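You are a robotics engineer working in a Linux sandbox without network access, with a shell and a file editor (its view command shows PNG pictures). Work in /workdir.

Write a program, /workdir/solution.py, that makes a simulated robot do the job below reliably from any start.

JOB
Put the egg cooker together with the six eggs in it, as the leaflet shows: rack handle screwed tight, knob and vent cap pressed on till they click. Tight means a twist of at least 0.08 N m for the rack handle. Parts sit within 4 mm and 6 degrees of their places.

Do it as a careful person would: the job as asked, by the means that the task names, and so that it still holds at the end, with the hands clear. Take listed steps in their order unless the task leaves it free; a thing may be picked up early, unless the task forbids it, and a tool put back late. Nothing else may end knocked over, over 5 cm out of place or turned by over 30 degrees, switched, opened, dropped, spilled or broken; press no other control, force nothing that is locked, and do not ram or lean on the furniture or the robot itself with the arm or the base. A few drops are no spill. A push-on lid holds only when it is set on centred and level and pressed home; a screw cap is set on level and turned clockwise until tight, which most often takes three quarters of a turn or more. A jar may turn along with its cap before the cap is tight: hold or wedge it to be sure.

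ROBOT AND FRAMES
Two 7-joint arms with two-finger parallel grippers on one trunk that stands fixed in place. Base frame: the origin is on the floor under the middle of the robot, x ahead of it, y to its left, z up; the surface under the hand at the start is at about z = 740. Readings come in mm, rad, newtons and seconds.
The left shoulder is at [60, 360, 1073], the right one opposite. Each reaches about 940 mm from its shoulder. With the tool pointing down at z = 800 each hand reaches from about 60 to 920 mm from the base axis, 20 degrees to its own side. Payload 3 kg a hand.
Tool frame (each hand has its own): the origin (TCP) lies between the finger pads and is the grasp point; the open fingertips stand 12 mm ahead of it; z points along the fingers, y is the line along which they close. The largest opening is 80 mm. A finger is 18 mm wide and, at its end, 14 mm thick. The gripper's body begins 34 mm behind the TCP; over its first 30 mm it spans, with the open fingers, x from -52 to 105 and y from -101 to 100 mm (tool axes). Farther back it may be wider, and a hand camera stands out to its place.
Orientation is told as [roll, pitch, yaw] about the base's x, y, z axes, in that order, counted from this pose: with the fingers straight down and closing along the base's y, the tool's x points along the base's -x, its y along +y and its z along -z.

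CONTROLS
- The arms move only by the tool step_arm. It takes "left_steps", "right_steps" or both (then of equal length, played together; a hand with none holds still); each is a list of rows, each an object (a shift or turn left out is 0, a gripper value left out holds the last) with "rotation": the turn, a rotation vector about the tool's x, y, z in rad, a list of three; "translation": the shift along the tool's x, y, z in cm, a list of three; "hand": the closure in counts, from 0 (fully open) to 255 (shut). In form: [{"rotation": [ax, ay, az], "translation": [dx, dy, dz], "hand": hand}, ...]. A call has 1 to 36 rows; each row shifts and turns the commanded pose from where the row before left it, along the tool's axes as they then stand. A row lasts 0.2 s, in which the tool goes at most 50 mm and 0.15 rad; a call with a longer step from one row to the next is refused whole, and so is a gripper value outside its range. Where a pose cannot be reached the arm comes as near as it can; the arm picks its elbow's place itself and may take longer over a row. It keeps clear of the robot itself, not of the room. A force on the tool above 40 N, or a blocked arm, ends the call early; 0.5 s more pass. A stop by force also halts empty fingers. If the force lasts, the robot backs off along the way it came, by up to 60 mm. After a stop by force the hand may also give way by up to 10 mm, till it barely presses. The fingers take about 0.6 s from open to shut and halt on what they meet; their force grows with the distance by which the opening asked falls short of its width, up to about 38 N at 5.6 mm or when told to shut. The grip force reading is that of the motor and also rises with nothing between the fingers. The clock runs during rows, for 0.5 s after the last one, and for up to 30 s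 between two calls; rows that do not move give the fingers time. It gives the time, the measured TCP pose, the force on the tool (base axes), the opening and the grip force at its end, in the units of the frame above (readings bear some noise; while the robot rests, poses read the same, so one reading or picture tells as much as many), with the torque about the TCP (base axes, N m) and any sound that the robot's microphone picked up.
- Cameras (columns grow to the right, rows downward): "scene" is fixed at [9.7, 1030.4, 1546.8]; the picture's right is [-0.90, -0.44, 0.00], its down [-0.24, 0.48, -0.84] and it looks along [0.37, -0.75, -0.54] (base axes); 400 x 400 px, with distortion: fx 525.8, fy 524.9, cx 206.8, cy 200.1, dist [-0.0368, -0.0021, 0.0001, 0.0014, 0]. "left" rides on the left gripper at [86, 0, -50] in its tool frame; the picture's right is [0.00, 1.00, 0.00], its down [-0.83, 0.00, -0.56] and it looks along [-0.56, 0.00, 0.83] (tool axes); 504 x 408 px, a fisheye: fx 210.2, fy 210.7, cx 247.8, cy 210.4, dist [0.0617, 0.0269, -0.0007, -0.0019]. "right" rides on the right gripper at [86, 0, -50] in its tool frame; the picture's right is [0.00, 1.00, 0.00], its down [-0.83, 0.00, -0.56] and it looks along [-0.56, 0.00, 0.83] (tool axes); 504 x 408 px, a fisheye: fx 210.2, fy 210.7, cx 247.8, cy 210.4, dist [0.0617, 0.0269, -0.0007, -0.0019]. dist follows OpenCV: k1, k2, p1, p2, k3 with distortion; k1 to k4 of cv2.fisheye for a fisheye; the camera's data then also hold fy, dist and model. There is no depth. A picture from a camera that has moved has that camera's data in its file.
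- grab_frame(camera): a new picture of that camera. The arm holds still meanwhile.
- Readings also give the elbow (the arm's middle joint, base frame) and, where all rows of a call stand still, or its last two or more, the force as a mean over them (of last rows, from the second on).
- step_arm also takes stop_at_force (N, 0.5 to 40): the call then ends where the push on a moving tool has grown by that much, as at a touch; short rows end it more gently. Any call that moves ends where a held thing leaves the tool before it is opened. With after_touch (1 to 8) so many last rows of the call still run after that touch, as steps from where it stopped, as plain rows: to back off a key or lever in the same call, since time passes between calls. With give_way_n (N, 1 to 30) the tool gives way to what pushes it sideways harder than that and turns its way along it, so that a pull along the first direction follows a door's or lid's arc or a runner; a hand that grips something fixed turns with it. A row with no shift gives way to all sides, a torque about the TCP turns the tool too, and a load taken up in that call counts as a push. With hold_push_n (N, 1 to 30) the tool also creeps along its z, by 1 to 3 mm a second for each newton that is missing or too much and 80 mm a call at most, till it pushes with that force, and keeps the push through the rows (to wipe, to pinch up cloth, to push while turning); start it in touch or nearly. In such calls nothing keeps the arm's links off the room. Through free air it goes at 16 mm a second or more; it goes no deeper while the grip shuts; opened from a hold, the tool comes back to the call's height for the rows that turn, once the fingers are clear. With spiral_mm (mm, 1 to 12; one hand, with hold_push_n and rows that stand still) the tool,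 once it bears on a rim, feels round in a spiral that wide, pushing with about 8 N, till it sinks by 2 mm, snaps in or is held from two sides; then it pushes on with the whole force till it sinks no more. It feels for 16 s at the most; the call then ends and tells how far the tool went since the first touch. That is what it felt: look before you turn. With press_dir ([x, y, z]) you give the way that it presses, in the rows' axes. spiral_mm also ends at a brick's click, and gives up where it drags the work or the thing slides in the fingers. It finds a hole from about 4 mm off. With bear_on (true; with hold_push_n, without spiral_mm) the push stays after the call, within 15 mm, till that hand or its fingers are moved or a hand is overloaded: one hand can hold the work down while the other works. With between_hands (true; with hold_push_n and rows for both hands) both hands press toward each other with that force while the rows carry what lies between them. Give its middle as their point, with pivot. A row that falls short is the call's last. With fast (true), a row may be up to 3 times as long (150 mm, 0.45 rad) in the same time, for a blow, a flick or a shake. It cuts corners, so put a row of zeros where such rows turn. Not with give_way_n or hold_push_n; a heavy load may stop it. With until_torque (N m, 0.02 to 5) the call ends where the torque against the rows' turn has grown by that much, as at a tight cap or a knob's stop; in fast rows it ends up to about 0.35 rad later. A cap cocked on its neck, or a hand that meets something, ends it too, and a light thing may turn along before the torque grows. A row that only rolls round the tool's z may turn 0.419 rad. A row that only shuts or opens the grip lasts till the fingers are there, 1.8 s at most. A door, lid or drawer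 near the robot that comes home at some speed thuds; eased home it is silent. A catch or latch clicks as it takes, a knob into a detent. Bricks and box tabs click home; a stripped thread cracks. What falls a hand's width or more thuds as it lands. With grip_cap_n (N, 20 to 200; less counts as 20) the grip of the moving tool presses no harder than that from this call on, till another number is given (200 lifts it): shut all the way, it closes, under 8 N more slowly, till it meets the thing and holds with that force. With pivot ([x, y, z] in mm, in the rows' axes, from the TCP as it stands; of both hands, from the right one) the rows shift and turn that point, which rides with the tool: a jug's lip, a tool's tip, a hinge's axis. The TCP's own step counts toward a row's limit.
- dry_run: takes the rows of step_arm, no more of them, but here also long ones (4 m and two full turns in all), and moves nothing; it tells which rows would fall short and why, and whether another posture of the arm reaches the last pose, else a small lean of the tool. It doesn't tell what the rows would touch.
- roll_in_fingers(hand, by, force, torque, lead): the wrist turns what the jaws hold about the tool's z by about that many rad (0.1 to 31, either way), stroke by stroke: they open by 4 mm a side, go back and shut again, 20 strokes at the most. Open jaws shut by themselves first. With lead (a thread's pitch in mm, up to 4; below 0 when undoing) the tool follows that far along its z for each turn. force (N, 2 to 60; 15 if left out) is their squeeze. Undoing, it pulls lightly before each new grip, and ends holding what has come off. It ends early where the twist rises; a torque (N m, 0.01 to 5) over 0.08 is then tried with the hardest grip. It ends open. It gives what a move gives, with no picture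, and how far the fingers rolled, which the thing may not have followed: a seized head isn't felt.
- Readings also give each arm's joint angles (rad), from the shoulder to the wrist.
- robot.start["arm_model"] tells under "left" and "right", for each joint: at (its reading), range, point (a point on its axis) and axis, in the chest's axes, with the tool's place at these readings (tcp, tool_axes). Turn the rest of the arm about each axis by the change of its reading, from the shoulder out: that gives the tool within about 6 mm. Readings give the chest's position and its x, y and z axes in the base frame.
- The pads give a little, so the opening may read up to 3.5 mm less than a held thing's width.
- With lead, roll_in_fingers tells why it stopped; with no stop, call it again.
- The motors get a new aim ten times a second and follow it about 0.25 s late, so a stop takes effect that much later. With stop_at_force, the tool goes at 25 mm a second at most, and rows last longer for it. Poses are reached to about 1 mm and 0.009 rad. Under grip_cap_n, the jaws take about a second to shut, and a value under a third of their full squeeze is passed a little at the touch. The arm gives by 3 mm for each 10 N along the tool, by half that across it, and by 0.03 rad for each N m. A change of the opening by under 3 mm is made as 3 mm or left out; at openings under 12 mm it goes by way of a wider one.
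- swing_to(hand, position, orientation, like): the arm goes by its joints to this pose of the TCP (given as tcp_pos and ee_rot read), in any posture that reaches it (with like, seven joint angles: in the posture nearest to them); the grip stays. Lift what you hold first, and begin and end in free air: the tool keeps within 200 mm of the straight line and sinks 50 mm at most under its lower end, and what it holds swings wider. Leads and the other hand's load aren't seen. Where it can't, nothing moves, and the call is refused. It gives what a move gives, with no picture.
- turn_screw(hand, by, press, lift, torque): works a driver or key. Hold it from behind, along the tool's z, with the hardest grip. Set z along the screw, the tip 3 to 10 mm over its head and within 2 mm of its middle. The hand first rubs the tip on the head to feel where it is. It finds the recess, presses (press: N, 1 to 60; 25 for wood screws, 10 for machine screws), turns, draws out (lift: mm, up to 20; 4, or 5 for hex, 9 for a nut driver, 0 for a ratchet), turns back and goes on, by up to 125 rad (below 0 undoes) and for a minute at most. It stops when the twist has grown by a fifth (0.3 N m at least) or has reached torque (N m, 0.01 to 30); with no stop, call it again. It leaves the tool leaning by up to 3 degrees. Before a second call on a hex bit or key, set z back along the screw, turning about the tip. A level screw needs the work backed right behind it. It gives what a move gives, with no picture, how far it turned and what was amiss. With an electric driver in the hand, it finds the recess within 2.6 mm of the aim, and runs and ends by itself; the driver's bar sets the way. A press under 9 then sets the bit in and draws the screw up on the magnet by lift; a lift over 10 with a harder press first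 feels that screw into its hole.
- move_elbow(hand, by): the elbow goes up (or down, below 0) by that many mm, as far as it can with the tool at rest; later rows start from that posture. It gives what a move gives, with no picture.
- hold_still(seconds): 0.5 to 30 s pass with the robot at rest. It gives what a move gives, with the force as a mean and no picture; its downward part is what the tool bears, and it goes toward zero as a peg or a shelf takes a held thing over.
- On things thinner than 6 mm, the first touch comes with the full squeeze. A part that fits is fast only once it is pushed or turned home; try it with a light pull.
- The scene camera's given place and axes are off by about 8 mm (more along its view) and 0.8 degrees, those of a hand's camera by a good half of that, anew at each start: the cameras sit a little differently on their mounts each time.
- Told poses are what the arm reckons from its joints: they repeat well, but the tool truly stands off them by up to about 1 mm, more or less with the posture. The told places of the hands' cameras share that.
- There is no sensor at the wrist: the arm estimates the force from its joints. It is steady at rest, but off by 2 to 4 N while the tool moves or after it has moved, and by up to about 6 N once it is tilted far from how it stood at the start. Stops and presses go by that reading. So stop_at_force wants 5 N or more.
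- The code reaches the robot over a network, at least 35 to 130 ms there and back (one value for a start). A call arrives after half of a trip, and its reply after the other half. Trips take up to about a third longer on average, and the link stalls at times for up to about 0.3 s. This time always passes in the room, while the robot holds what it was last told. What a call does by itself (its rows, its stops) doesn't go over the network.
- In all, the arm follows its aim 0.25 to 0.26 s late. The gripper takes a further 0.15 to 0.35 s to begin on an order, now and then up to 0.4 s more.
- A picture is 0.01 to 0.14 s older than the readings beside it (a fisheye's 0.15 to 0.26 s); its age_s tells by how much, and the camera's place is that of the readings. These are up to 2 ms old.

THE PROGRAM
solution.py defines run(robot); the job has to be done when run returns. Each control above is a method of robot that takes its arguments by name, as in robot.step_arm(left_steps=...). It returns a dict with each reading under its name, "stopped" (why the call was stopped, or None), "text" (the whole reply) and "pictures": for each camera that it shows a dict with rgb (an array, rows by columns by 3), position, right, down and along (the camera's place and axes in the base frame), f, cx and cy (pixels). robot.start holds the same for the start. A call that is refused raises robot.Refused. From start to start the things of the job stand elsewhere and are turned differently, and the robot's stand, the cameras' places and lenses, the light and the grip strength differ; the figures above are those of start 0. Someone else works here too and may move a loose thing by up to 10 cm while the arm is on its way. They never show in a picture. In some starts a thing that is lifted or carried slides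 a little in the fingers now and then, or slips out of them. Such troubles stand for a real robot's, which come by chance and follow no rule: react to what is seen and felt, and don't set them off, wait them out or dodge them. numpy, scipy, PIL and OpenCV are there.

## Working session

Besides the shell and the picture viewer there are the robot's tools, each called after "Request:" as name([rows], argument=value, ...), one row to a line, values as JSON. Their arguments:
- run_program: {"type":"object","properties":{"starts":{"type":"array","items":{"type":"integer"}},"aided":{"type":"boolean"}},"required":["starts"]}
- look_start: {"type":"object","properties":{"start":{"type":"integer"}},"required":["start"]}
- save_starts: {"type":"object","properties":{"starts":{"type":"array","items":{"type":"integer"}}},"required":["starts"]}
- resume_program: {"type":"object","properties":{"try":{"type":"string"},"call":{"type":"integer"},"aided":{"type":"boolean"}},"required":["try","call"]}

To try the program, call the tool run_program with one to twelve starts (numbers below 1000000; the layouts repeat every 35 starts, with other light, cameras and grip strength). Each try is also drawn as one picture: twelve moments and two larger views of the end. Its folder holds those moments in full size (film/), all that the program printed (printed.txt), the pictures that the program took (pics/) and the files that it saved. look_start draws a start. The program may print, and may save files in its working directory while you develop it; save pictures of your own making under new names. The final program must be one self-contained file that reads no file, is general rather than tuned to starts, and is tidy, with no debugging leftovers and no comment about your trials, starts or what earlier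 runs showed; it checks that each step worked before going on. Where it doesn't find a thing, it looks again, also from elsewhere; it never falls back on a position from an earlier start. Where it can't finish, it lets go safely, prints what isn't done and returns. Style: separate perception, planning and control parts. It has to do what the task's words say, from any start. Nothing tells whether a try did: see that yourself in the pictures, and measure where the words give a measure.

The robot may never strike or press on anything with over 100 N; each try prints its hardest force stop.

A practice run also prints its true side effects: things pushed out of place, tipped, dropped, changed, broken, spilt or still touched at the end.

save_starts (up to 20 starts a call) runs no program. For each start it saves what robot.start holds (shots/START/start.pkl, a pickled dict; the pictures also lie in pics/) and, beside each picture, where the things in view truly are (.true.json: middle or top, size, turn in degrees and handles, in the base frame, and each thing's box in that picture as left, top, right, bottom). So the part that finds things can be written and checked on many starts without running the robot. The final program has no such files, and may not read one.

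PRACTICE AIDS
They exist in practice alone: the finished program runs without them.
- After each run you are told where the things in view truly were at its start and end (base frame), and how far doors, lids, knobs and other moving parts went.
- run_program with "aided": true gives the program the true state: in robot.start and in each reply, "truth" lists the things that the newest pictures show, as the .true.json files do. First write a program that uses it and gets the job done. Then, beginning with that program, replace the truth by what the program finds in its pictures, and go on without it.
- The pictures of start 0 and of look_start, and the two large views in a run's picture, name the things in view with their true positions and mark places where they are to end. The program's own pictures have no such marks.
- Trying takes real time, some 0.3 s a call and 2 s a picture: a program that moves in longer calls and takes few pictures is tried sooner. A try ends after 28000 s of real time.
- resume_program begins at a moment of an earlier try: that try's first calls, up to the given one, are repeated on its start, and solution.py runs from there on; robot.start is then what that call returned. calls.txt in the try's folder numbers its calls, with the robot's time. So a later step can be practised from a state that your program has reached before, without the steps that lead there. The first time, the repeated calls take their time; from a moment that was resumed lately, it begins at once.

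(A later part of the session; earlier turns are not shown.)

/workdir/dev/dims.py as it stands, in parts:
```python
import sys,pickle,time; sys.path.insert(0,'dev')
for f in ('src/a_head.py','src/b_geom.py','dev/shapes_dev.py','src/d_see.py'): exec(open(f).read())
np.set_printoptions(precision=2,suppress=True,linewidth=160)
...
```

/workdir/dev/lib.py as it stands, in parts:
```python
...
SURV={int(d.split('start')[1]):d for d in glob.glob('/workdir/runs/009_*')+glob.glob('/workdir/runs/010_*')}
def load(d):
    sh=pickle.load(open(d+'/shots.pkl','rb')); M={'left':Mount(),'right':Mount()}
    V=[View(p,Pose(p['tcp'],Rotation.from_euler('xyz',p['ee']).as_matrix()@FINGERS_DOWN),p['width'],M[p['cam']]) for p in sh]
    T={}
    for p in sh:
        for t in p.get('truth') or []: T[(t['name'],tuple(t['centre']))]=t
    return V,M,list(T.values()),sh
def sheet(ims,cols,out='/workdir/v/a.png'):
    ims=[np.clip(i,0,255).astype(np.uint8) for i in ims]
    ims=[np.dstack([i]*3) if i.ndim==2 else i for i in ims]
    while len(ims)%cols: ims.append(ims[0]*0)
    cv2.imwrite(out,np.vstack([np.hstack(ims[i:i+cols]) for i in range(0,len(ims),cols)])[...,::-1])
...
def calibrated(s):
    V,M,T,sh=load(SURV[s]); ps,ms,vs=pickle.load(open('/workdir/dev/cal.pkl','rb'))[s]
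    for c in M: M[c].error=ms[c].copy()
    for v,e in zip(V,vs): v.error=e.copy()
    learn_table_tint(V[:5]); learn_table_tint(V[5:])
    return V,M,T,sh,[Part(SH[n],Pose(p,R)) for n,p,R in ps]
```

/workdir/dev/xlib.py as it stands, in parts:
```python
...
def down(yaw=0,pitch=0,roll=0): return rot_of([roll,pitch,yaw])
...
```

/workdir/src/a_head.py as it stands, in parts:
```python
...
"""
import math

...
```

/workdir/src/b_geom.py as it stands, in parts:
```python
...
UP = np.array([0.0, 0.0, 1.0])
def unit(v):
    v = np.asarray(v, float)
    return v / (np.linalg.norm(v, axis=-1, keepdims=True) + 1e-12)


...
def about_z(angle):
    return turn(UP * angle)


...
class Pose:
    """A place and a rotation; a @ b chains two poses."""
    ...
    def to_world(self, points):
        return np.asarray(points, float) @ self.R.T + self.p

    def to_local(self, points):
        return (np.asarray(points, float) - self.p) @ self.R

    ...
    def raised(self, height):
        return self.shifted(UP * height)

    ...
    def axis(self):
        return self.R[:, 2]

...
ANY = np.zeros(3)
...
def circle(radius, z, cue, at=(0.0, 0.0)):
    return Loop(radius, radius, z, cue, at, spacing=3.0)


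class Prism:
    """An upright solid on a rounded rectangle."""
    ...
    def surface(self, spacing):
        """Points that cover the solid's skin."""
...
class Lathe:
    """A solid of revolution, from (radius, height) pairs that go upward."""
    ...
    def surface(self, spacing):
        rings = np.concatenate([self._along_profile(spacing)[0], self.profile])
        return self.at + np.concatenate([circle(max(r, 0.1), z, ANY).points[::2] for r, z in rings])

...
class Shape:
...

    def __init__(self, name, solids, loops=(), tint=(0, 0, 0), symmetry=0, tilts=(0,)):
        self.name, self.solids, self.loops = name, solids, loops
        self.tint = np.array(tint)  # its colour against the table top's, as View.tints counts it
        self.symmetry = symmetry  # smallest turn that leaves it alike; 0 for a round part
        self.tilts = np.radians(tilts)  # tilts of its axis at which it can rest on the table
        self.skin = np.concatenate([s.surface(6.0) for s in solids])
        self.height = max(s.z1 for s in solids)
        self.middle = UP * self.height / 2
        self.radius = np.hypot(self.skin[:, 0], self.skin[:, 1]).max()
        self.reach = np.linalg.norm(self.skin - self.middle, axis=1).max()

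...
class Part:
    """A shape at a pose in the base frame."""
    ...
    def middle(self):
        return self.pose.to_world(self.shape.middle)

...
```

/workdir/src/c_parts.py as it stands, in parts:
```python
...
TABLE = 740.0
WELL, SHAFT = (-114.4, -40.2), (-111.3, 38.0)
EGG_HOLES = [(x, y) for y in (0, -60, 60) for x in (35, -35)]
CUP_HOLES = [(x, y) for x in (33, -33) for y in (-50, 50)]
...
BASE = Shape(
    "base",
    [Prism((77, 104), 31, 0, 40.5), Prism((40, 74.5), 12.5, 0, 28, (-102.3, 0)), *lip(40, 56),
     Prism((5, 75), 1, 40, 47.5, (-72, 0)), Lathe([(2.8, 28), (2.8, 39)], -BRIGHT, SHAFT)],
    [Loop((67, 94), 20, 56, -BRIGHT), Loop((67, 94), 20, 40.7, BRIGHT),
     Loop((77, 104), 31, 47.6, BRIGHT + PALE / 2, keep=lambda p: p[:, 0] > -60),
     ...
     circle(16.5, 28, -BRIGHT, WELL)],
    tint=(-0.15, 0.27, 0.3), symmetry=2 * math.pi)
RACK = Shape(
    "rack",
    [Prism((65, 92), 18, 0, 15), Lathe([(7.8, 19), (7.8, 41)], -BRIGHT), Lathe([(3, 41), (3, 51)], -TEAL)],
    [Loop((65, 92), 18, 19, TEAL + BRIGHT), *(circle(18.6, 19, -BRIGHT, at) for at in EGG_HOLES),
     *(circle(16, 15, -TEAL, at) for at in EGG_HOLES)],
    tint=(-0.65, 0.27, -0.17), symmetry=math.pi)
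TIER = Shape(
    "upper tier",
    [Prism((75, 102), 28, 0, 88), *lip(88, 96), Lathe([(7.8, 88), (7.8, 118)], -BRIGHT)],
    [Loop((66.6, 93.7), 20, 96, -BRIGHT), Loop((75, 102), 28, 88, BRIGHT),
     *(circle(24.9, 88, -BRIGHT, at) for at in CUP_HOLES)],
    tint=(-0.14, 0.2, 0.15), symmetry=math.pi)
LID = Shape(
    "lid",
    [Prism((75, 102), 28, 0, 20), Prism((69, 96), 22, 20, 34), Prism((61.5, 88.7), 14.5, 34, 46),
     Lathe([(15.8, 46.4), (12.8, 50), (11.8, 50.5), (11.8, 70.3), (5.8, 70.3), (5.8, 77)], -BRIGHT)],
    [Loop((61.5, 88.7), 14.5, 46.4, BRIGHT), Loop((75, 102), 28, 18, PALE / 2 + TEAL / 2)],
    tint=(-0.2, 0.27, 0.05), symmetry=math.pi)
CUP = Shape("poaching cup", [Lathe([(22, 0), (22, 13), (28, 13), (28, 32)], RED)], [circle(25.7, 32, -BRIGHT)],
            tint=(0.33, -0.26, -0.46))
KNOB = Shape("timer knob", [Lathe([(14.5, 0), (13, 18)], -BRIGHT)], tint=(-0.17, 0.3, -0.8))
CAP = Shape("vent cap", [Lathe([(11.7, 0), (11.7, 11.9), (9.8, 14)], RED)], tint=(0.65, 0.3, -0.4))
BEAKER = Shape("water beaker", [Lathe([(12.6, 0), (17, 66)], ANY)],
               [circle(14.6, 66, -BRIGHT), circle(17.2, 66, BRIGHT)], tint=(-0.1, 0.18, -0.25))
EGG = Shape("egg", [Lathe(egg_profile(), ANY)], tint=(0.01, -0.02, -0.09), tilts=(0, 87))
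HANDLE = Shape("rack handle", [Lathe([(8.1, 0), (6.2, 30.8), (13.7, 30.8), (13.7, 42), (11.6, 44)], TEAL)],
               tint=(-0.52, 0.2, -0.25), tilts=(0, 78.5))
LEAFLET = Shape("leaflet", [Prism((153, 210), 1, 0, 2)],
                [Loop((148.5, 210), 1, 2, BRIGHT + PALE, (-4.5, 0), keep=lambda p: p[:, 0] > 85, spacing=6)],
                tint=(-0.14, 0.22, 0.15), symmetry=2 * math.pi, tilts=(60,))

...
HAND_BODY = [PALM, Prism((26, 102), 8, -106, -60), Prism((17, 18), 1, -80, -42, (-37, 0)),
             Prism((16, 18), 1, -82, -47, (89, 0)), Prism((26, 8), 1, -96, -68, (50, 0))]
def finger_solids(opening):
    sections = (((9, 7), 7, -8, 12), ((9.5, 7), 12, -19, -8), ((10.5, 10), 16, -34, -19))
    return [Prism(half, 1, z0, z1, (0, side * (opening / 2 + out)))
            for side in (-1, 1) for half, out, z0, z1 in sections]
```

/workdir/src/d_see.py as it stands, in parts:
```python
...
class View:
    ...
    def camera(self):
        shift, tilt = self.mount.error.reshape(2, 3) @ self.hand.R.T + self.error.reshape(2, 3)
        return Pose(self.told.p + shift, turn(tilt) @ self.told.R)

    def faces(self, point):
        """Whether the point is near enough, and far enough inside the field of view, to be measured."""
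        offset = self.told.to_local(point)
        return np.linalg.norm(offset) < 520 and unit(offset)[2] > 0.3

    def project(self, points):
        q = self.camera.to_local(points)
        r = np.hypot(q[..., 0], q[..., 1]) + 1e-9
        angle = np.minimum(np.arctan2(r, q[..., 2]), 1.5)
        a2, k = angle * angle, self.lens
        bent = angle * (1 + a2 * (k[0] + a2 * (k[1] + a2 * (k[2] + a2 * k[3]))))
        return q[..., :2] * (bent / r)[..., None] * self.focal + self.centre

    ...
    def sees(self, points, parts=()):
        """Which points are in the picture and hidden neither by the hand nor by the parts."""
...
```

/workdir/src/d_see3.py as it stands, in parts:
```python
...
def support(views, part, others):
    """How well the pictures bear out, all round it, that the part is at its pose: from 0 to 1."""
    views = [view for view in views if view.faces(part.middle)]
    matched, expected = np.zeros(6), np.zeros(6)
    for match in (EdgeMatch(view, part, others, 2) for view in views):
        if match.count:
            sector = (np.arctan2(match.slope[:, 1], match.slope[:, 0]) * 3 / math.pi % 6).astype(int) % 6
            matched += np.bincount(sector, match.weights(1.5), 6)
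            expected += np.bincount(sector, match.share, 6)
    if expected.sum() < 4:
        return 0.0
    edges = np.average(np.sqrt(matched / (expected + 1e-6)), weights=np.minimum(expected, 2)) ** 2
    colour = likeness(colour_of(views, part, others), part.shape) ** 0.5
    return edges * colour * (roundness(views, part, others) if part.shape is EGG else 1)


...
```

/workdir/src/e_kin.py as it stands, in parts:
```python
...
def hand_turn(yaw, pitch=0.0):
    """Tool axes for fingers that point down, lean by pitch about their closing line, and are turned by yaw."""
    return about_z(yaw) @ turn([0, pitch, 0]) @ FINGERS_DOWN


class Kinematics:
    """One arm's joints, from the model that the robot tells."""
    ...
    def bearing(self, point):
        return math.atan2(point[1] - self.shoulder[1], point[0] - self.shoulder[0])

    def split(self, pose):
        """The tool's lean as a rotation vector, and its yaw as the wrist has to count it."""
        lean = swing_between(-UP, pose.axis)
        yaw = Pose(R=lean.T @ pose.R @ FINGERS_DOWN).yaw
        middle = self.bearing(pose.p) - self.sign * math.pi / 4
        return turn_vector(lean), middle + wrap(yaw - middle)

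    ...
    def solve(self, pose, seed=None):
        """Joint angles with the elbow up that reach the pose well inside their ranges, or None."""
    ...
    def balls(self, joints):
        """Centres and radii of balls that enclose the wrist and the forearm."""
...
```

```bash
cd /workdir; python3 - <<'E'
s=open('src/c_parts.py').read()
for a,b in (("(-0.15, 0.27, 0.3)","(-0.15, 0.29, 0.3)"),("(-0.65, 0.27, -0.17)","(-0.67, 0.29, -0.15)"),("(0.33, -0.26, -0.46)","(0.39, -0.38, -0.6)"),("(-0.17, 0.3, -0.8)","(-0.15, 0.19, -0.75)"),("(0.65, 0.3, -0.4)","(0.67, 0.13, -0.37)"),("(-0.1, 0.18, -0.25)","(-0.08, 0.14, -0.3)"),("(-0.52, 0.2, -0.25)","(-0.68, 0.23, -0.35)"),("(-0.14, 0.22, 0.15)","(-0.16, 0.23, 0.25)"),("(0.01, -0.02, -0.09)","(0.02, -0.04, -0.1)")):
    assert a in s,a; s=s.replace(a,b)
s=s.replace("""    tint=(-0.67, 0.29, -0.15), symmetry=math.pi)""","""    tint=(-0.67, 0.29, -0.15), symmetry=math.pi, bulk=[Prism((65, 92), 18, 0, 19)])""")
open('src/c_parts.py','w').write(s)
s=open('src/b_geom.py').read()
s=s.replace("symmetry=0, tilts=(0,)):","symmetry=0, tilts=(0,), bulk=()):")
s=s.replace("""        self.height = max(""","""        self.fine_skin = np.concatenate([s.surface(1.0) for s in (*solids, *bulk)]).astype(np.float32)
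        self.height = max(""")
s=s.replace("""        return self.at + np.concatenate([circle(max(r, 0.1), z, ANY).points[::2] for r, z in rings])""","""        angles = [np.linspace(0, 2 * math.pi, math.ceil(2 * math.pi * r / spacing) + 1, endpoint=False)
                  for r, _ in rings]
        return self.at + np.concatenate([np.column_stack([r * np.cos(a), r * np.sin(a), np.full(len(a), z)])
                                         for (r, z), a in zip(rings, angles)])""")
open('src/b_geom.py','w').write(s)
s=open('src/d_see.py').read()
a=s.index('    def faces'); b=s.index('    def project')
s=s[:a]+'''    def faces(self, part):
        """Whether some of the part may be in the field of view, and near enough to be measured."""
        offset = self.told.to_local(part.middle)
        return np.linalg.norm(offset) < 480 + part.shape.reach and offset[2] > -0.3 * part.shape.reach

'''+s[b:]
open('src/d_see.py','w').write(s)
for f in ('src/d_see2.py','src/d_see3.py'):
    s=open(f).read().replace('view.faces(part.middle)','view.faces(part)'); open(f,'w').write(s)
s=open('src/d_see3.py').read()
s+='''

def bare_table(views, parts, cells):
    """Which cells of the table's plane show bare table top, and which show some other, low thing."""
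    points = np.column_stack([cells.reshape(-1, 2), np.full(cells.size // 2, TABLE + 8)])
    bare, cluttered = np.zeros(len(points)), np.zeros(len(points))
    for view in views:
        weight = unit(view.camera.p - points)[:, 2] ** 8
        near = np.flatnonzero(weight > 0.02)
        near = near[view.sees(points[near], parts)]
        tints = view.tints(points[near])
        wooden = np.sum((tints[:, :2] / (0.11, 0.17)) ** 2, 1) < 1
        lit = tints[:, 2] > -1.1
        bare[near] += weight[near] * (wooden & lit)
        cluttered[near] += weight[near] * (~wooden & lit)
    bare, cluttered = (a.reshape(cells.shape[:2]) for a in (bare > cluttered, cluttered > 2 * bare))
    return ndimage.binary_closing(bare), ndimage.binary_opening(cluttered, np.ones((4, 4)))
'''
open('src/d_see3.py','w').write(s)
E
cat > src/f_plan.py <<'E'


class Terrain:
    """A map of how high things stand on the table: what is over the map can be reached from above."""

    CELL, CORNER, SIZE = 1.5, np.array([60.0, -750.0]), (800, 1000)
    MARGINS = (0, 1.5, 3, 4.5, 6, 9, 12, 18)

    def __init__(self, parts, clutter=None, widest=18):
        heights = np.full(self.SIZE, -1e3, np.float32)
        if clutter is not None:
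            heights[clutter] = TABLE + CLUTTER_HEIGHT
        for part in parts:
            skin = part.pose.to_world(part.shape.fine_skin)
            np.maximum.at(heights.ravel(), self.cell_of(skin), skin[:, 2].astype(np.float32))
        self.grown = {}
        for margin in (m for m in self.MARGINS if m <= widest):
            disc = cv2.getStructuringElement(cv2.MORPH_ELLIPSE, (2 * round(margin / self.CELL) + 1,) * 2)
            self.grown[margin] = np.maximum(cv2.dilate(heights, disc) + margin / 2, TABLE + 2).ravel()

    @classmethod
    def cell_of(cls, points):
        rows, columns = (np.clip(((points[..., k] - cls.CORNER[k]) / cls.CELL + 0.5).astype(int), 0, cls.SIZE[k] - 1)
                         for k in (0, 1))
        return rows * cls.SIZE[1] + columns

    def clearance(self, points):
        """For each set of points, the widest margin that it keeps from everything; -1 if it touches."""
        cells, result = self.cell_of(points), np.full(len(points), -1.0)
        left = np.arange(len(points))
        for margin, heights in self.grown.items():
            left = left[(points[left, :, 2] >= heights[cells[left]]).all(1)]
            result[left] = margin
        return result

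    def lack(self, points, margin=18):
        """By how much the points have to be raised to keep the margin."""
        return (self.grown[margin][self.cell_of(points)] - points[..., 2]).max()


CLUTTER_HEIGHT = 20.0
BODY_SKIN = np.concatenate([solid.surface(8.0) for solid in HAND_BODY])
BALL_SKIN = unit(Lathe([(4, -9), (8, -6), (10, 0)]).surface(2.5) * (1, 1, 1) - 0.5 * UP)


def hand_skin(opening):
    return np.concatenate([BODY_SKIN, *(solid.surface(4.0) for solid in finger_solids(opening))])


class Grip:
    """How a shape is taken: across its axis, at one of the heights, where it is that wide."""

    def __init__(self, heights, depths, width, force=200):
        self.heights, self.width, self.force = heights, width, force
        self.depths = depths  # how far ahead of the tool's centre the pads may meet it
        self.wide, self.loose = width + 11, width + 7  # openings for taking it and for letting it go


GRIPS = {
    KNOB: Grip((9, 12), (3, 6, 8), 27.7),
    BEAKER: Grip((56, 60), (0, 5), 33, force=20),
    RACK: Grip((31,), (3, 6), 15.6),
    HANDLE: Grip((37,), (0, 3, 6, 8), 27.4),
    EGG: Grip((27,), (0, 3, 6), 42.6, force=20),
    TIER: Grip((106,), (0, 4), 15.6),
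    CUP: Grip((23, 27), (0, 4, 7), 56, force=20),
    LID: Grip((61,), (2, 5), 23.6),
    CAP: Grip((7, 9.5), (5, 8), 23.4),
}


class Stop:
    """A pose of the hand at a part, and what speaks for it."""

    def __init__(self, hand, part_pose, clearance):
        self.hand, self.part_pose, self.clearance = hand, part_pose, clearance
        lean = math.acos(np.clip(-hand.axis[2], -1, 1))
        self.merit = 10 * (1 - math.exp(-clearance / 4)) - 3 * lean - 6 * abs(hand.R[2, 1])


class Planner:
    """Chooses the arm and the hand's poses for taking a part and for setting it down."""

    def __init__(self, part, others, clutter):
        self.part, self.grip = part, GRIPS[part.shape]
        self.terrain = Terrain(others, clutter)
        self._own = {}

    def stops(self, hands, poses, opening, most_lean):
        """Those of the hand's poses, each at the part in the pose beside it, that touch nothing."""
        usable = [(hand, pose) for hand, pose in zip(hands, poses)
                  if -hand.axis[2] > math.cos(most_lean) and abs(hand.R[2, 1]) < 0.45]
        if not usable:
            return []
        skin = hand_skin(opening)
        points = np.array([hand.to_world(skin) for hand, _ in usable], np.float32)
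        return [Stop(hand, pose, clearance)
                for (hand, pose), clearance, cloud in zip(usable, self.terrain.clearance(points), points)
                if clearance > 0 and self._alone(pose).lack(cloud, 1.5) <= 0]

    def _alone(self, pose):
        """The terrain of the part by itself, at the pose."""
        turns = np.eye(3) if self.part.shape.symmetry else UP
        key = tuple(np.round([*pose.p, *np.ravel(pose.R @ turns) * 50]))
        if key not in self._own:
            self._own[key] = Terrain([Part(self.part.shape, pose)], widest=1.5)
        return self._own[key]

    def alike(self, goals):
        """The goals, with all turns about the part's axis that leave it looking the same."""
        turns = np.arange(0, 2 * math.pi - 1e-6, self.part.shape.symmetry or math.pi / 18)
        return [goal @ Pose(R=about_z(angle)) for goal in goals for angle in turns]

    def best(self, kinematics, stops, near=None):
        """The best of the stops that the arm reaches without touching anything, and its merit."""
        def merit(stop):
            yaw = kinematics.split(stop.hand)[1]
            usual = kinematics.bearing(stop.hand.p) if near is None else kinematics.split(near)[1]
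            reach = np.linalg.norm((stop.hand.p - kinematics.shoulder)[:2])
            return stop.merit - 0.4 * abs(yaw - usual) - (max(0, abs(reach - 530) - 100) / 120) ** 2

        for value, stop in sorted(((merit(stop), stop) for stop in stops), key=lambda pair: -pair[0]):
            joints = kinematics.solve(stop.hand)
            if joints is not None and kinematics.solve(stop.hand.raised(70), joints) is not None:
                centres, radii = kinematics.balls(joints)
                if self.terrain.lack(centres[:, None] + radii[:, None, None] * BALL_SKIN, 6) <= 0:
                    return value, stop
        return -math.inf, None

    def places(self, grasp, goals):
        """Stops that set the part down at a goal; grasp is the hand's pose in the part's frame."""
        poses = self.alike(goals)
        return self.stops([pose @ grasp for pose in poses], poses, self.grip.loose, math.radians(95))

    def transfer(self, arms, goals):
        """The best way to take the part to one of the goals: (merit, arm, pick, place), or None.

        arms maps each arm to a bonus for using it.
        """
        shape, pose = self.part.shape, self.part.pose
        yaws = np.radians(np.arange(0, 360, 10))
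        families = [yaws] if not shape.symmetry else yaws[::3, None]
        leans = np.radians(np.arange(-150, 151, 10) if not shape.symmetry else (-20, -10, 0, 10, 20))
        options = []
        for lean, height, depth, family in itertools.product(leans, self.grip.heights, self.grip.depths, families):
            grasps = [Pose(UP * height, hand_turn(yaw, lean)) @ Pose(-UP * depth) for yaw in family]
            picks = self.stops([pose @ grasp for grasp in grasps], [pose] * len(grasps),
                               self.grip.wide, math.radians(55))
            places = picks and self.places(grasps[0], goals)
            if places:
                firm = -0.15 * (depth + height - self.grip.heights[0])
                options.append((firm + max(s.merit for s in picks) + max(s.merit for s in places), firm, picks, places))
        best = (-math.inf,)
        for bound, firm, picks, places in sorted(options, key=lambda option: -option[0]):
            for arm, bonus in arms.items():
                if bound + bonus > best[0]:
                    first, pick = self.best(arm.kinematics, picks)
                    second, place = self.best(arm.kinematics, places, pick.hand) if pick else (first, None)
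                    if firm + bonus + first + second > best[0]:
                        best = (firm + bonus + first + second, arm, pick, place)
        return best if len(best) > 1 else None
E
sed -i 's/^import math/import itertools\nimport math/' src/a_head.py
export OMP_NUM_THREADS=1; python3 dev/t.py 0 > /tmp/a & python3 dev/t.py 1 > /tmp/b; wait; cat /tmp/a /tmp/b | cut -c1-32 | paste - - - -
python3 - <<'E'
import pickle
r={}; [r.update(pickle.load(open(f'/tmp/res{i}.pkl','rb'))) for i in (0,1)]; pickle.dump(r,open('dev/cal.pkl','wb'))
E
cat > dev/t3.py <<'E'
exec(open('/workdir/dev/lib.py').read())
class A: 
    def __init__(s,side,st): s.side=side; s.kinematics=Kinematics(side,st)
ims=[]
for s in sorted(SURV)[int(sys.argv[1])::2]:
    V,M,T,sh,P=calibrated(s); st=pickle.load(open(f'/workdir/shots/{s}/start.pkl','rb')); arms={A('left',st):0,A('right',st):0}
    t=time.time(); cells=np.dstack(np.mgrid[0:800:2,0:1000:2])*1.5+Terrain.CORNER
    bare,cl=bare_table(V,P,cells); ims.append(np.dstack([cl*255,bare*120,bare*0])[::-1,::-1][50:]); cl=np.kron(cl,np.ones((2,2),bool))
    by=lambda S:[p for p in P if p.shape is S]; B=by(BASE)[0].pose; o=[]
    steps=[(by(KNOB)[0],[*SHAFT,29]),(by(BEAKER)[0],[*WELL,14]),(by(RACK)[0],[0,0,40]),(by(HANDLE)[0],[0,0,90])]
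    steps+=[(e,[*h,45.5]) for e,h in zip(by(EGG),EGG_HOLES)]+[(by(TIER)[0],[0,0,47.6])]+[(c,[*h,122.6]) for c,h in zip(by(CUP),CUP_HOLES)]+[(by(LID)[0],[0,0,135.6]),(by(CAP)[0],[0,0,206])]
    for p,g in steps:
        goal=B@Pose(g); r=Planner(p,[q for q in P if q is not p],cl).transfer(arms,[goal])
        lean=lambda st:np.degrees(np.arccos(-st.hand.axis[2]))
        if r is None: o.append(p.shape.name[-4:]+':NONE')
        elif min(r[2].clearance,r[3].clearance)<4.5 or lean(r[2])>15 or p.pose.tilt>.1: o.append('%s:%s c%.0f/%.0f l%.0f/%.0f'%(p.shape.name[-4:],r[1].side[0],r[2].clearance,r[3].clearance,lean(r[2]),lean(r[3])))
        p.pose=goal if p.shape is not HANDLE else B@Pose([0,0,81])
    print(s,'%.0fs'%(time.time()-t),' | '.join(o),flush=True)
if sys.argv[1]=='0': sheet(ims,4)
E
python3 dev/t3.py 0 > /tmp/a & python3 dev/t3.py 1 > /tmp/b; wait; cat /tmp/a /tmp/b
```

```text
0 23s leaf 0.87 [797.  28.] 179 	2 22s leaf 0.88 [844. -25.] -177	4 22s leaf 0.95 [836. -99.] -175	6 21s leaf 0.36 [916. 107.] -176
8 20s leaf 0.92 [916.  85.] -178	10 19s leaf 0.91 [852. -82.] -17	12 22s leaf 0.88 [846.   0.] 178	14 22s leaf 0.95 [ 828. -112.] 1
1 22s leaf 0.90 [729.  77.] 179 	3 22s leaf 0.92 [873.  33.] -179	5 21s leaf 0.40 [ 907. -124.] -1	7 22s leaf 0.87 [895.  16.] 176 
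9 19s leaf 0.00 [941. -45.] 175 	11 19s leaf 0.91 [894.  10.] 179	13 21s leaf 0.77 [ 888. -167.] -	19 21s leaf 0.92 [799. -12.] 177
0 13s ndle:NONE |  cup:r c18/2 l0/0 |  cup:l c18/2 l0/0 |  cup:r c18/3 l20/20 |  cup:r c18/3 l20/20
2 11s ndle:r c12/18 l2/80 |  cup:l c18/3 l10/10 |  cup:r c12/3 l20/20 |  cup:l c18/3 l10/10 |  cup:r c18/3 l20/20
4 10s ndle:NONE | egg:r c3/6 l10/10 |  cup:r c18/2 l0/0 |  cup:r c9/2 l0/0 |  cup:r c12/3 l20/20 |  cup:r c18/3 l20/20 |  cap:l c12/4 l20/20
6 11s knob:r c6/12 l20/20 | ndle:NONE |  cup:r c12/2 l0/0 |  cup:r c18/3 l20/20 |  cup:NONE |  cup:NONE
8 12s  cup:NONE |  cup:l c12/2 l0/0 |  cup:l c18/2 l0/0 |  cup:r c18/3 l10/10
10 11s egg:r c3/6 l10/10 |  cup:r c18/2 l0/0 |  cup:l c18/2 l0/0 |  cup:r c18/3 l20/20 |  cup:l c12/3 l20/20
12 12s egg:r c3/6 l10/10 |  cup:r c18/2 l0/0 |  cup:r c18/3 l10/10 |  cup:l c18/3 l20/20 |  cup:r c18/3 l10/10
14 10s knob:NONE | ndle:l c12/18 l12/90 | egg:r c3/9 l10/10 |  cup:l c18/2 l0/0 |  cup:r c18/2 l0/0 |  cup:r c18/3 l20/20 |  cup:r c18/3 l20/20 |  cap:l c2/4 l20/20
1 13s egg:l c3/6 l10/10 | egg:l c3/6 l10/10 | egg:l c6/9 l20/20 |  cup:r c18/2 l0/0 |  cup:l c12/3 l20/20 |  cup:l c18/3 l20/20 |  cup:l c18/3 l20/20
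3 11s ndle:NONE | egg:r c3/9 l10/10 |  cup:r c18/2 l10/10 |  cup:r c18/2 l10/10 |  cup:l c18/3 l20/20 |  cup:r c6/2 l10/10
5 11s ndle:r c12/18 l2/80 |  cup:r c18/3 l10/10 |  cup:r c18/2 l0/0 |  cup:r c9/3 l10/10 |  cup:l c18/2 l0/0
7 11s knob:l c2/12 l0/0 | ndle:NONE |  cup:l c18/2 l0/0 |  cup:l c4/3 l20/20 |  cup:r c18/3 l20/20 |  cup:r c18/3 l20/20
9 12s knob:l c6/12 l20/20 | ndle:r c12/18 l9/70 |  cup:l c18/2 l0/0 |  cup:NONE |  cup:r c12/2 l0/0 |  cup:NONE
11 13s egg:l c3/12 l10/10 |  cup:l c18/2 l0/0 |  cup:r c18/2 l0/0 |  cup:l c18/3 l20/20 |  cup:r c18/3 l20/20
13 12s ndle:NONE |  cup:r c18/3 l10/10 |  cup:r c18/3 l10/10 |  cup:r c12/3 l10/10 |  cup:r c12/3 l20/20
19 12s ndle:l c6/18 l12/90 | egg:r c3/9 l10/10 | egg:NONE |  cup:r c18/2 l0/0 |  cup:l c18/2 l0/0 |  cup:l c18/3 l20/20 |  cup:l c18/3 l20/20 |  cap:r c9/4 l20/20
```

View /workdir/v/a.png

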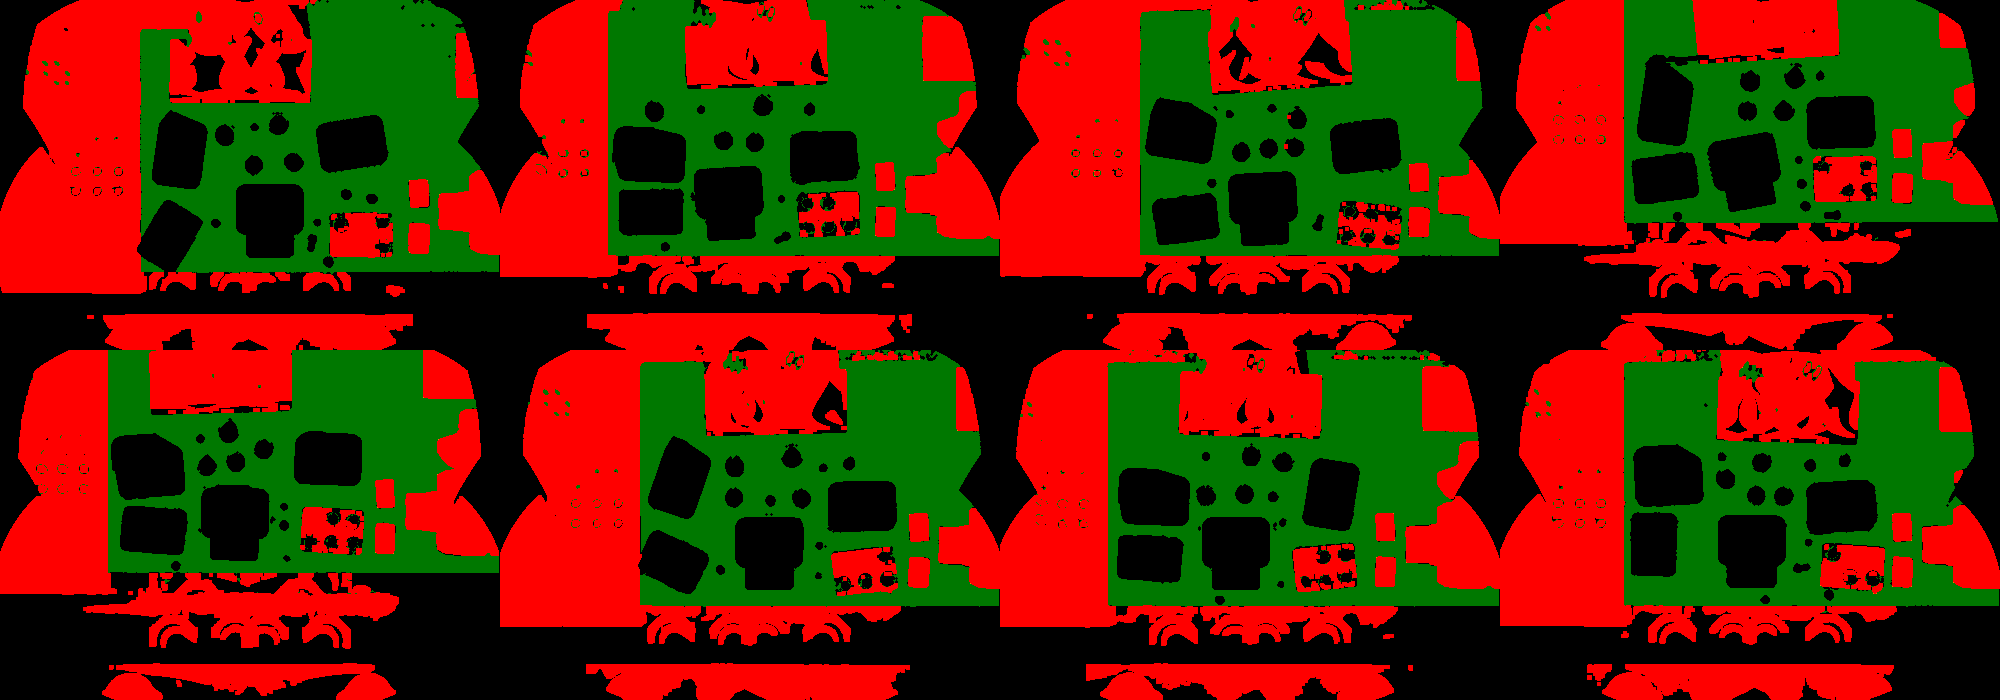

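```bash
cd /workdir; cat >> dev/lib.py <<'E'
class A: 
    def __init__(s,side,st): s.side=side; s.kinematics=Kinematics(side,st)
def world(s):
    V,M,T,sh,P=calibrated(s); st=pickle.load(open(f'/workdir/shots/{s}/start.pkl','rb')); arms={A('left',st):0,A('right',st):0}
    f='/workdir/dev/clut%d.pkl'%s
    if not os.path.exists(f):
        cells=np.dstack(np.mgrid[0:800:2,0:1000:2])*1.5+Terrain.CORNER; pickle.dump(bare_table(V,P,cells),open(f,'wb'))
    bare,cl=(np.kron(m,np.ones((2,2),bool)) for m in pickle.load(open(f,'rb')))
    by=lambda S:[p for p in P if p.shape is S]; B=by(BASE)[0].pose
    steps=[(by(KNOB)[0],[*SHAFT,29]),(by(BEAKER)[0],[*WELL,14]),(by(RACK)[0],[0,0,40]),(by(HANDLE)[0],[0,0,90])]
    steps+=[(e,[*h,45.5]) for e,h in zip(by(EGG),EGG_HOLES)]+[(by(TIER)[0],[0,0,47.6])]+[(c,[*h,122.6]) for c,h in zip(by(CUP),CUP_HOLES)]+[(by(LID)[0],[0,0,135.6]),(by(CAP)[0],[0,0,206])]
    return P,bare,cl,arms,[(p,B@Pose(g)) for p,g in steps]
lean=lambda st:np.degrees(np.arccos(-st.hand.axis[2]))
def brief(r): return 'NONE' if r is None else '%s c%.0f/%.0f l%.0f/%.0f'%(r[1].side[0],r[2].clearance,r[3].clearance,lean(r[2]),lean(r[3]))
E
cat > dev/t3.py <<'E'
exec(open('/workdir/dev/lib.py').read())
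for s in [0,3,4,6,7,8,9,13,14,19][int(sys.argv[1])::2]:
    P,bare,cl,arms,steps=world(s)
    for p,goal in steps:
        oth=[q for q in P if q is not p]; r=Planner(p,oth,cl).transfer(arms,[goal])
        if r is None or r[2].clearance<2:
            o=[]
            for q in oth:
                if np.linalg.norm(q.middle-p.middle)<130+q.shape.reach and q.shape is not BASE and q.pose.p[2]<770 or q.shape is LEAFLET:
                    r2=Planner(p,[k for k in oth if k is not q],cl).transfer(arms,[goal])
                    if r2 and r2[2].clearance>2: o.append('-%s %s'%(q.shape.name[-5:],brief(r2)))
            o.append('noclutter '+brief(Planner(p,oth,None).transfer(arms,[goal])))
            o.append('onlybase '+brief(Planner(p,[q for q in oth if q.shape is BASE or q.pose.p[2]>750 and q.shape is not LEAFLET],cl).transfer(arms,[goal])))
            print(s,p.shape.name,p.middle.round(),'ax',p.pose.axis,'rel',steps[2][1].to_local(p.middle)[:2].round(),brief(r),o,flush=True)
        p.pose=goal if p.shape is not HANDLE else goal.raised(-9)
E
export OMP_NUM_THREADS=1; python3 dev/t3.py 0 > /tmp/a & python3 dev/t3.py 1 > /tmp/b; wait; cat /tmp/a /tmp/b
```

```text
0 rack handle [ 379. -187.  752.] ax [ 0.97 -0.13  0.2 ] rel [-101. -126.] NONE ['-eaker l c4/18 l15/90', 'noclutter NONE', 'onlybase NONE']
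4 rack handle [ 441. -208.  752.] ax [-0.93  0.32  0.2 ] rel [ -82. -164.] NONE ['-egg r c18/18 l13/70', 'noclutter NONE', 'onlybase r c18/18 l13/70']
7 timer knob [734. 140. 749.] ax [0. 0. 1.] rel [153. 101.] l c2/12 l0/0 ['- tier l c12/12 l0/0', '-g cup l c6/12 l10/10', 'noclutter l c2/12 l0/0', 'onlybase l c18/12 l0/0']
7 rack handle [ 430. -109.  752.] ax [-0.24  0.95  0.2 ] rel [-151. -149.] NONE ['noclutter l c18/18 l13/70', 'onlybase NONE']
9 poaching cup [851. -75. 756.] ax [0. 0. 1.] rel [ 219. -116.] NONE ['-lid r c12/3 l20/20', 'noclutter NONE', 'onlybase r c18/3 l20/20']
9 poaching cup [763.  30. 756.] ax [0. 0. 1.] rel [131. -11.] NONE ['noclutter NONE', 'onlybase NONE']
14 timer knob [787.  82. 749.] ax [0. 0. 1.] rel [250.  90.] NONE ['- tier l c18/12 l0/0', '-g cup l c4/6 l50/50', '-aflet l c6/12 l0/0', 'noclutter NONE', 'onlybase l c18/12 l0/0']
14 vent cap [359. -48. 747.] ax [0. 0. 1.] rel [-177.  -42.] l c2/4 l20/20 ['-eaker r c6/9 l0/0', 'noclutter l c4/9 l0/0', 'onlybase l c2/4 l20/20']
3 rack handle [ 502. -149.  752.] ax [-0.94  0.27  0.2 ] rel [ -87. -144.] NONE ['-egg r c9/18 l10/80', 'noclutter NONE', 'onlybase r c9/18 l10/80']
6 rack handle [ 462. -249.  752.] ax [ 0.03 -0.98  0.2 ] rel [-206. -231.] NONE ['noclutter r c18/18 l15/90', 'onlybase NONE']
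6 poaching cup [772.   6. 756.] ax [0. 0. 1.] rel [145. -36.] NONE ['noclutter NONE', 'onlybase NONE']
6 poaching cup [861.  -2. 756.] ax [0. 0. 1.] rel [231. -61.] NONE ['noclutter NONE', 'onlybase NONE']
8 poaching cup [856.  63. 756.] ax [0. 0. 1.] rel [238.  24.] NONE ['-aflet l c9/2 l40/40', 'noclutter NONE', 'onlybase l c12/2 l40/40']
13 rack handle [ 525. -255.  752.] ax [ 0.91 -0.37  0.2 ] rel [ -55. -146.] NONE ['-egg r c6/18 l13/70', 'noclutter NONE', 'onlybase r c6/18 l13/70']
19 egg [ 465. -433.  762.] ax [ 0.   -1.    0.05] rel [  37. -420.] NONE ['noclutter r c18/6 l7/80', 'onlybase NONE']
```

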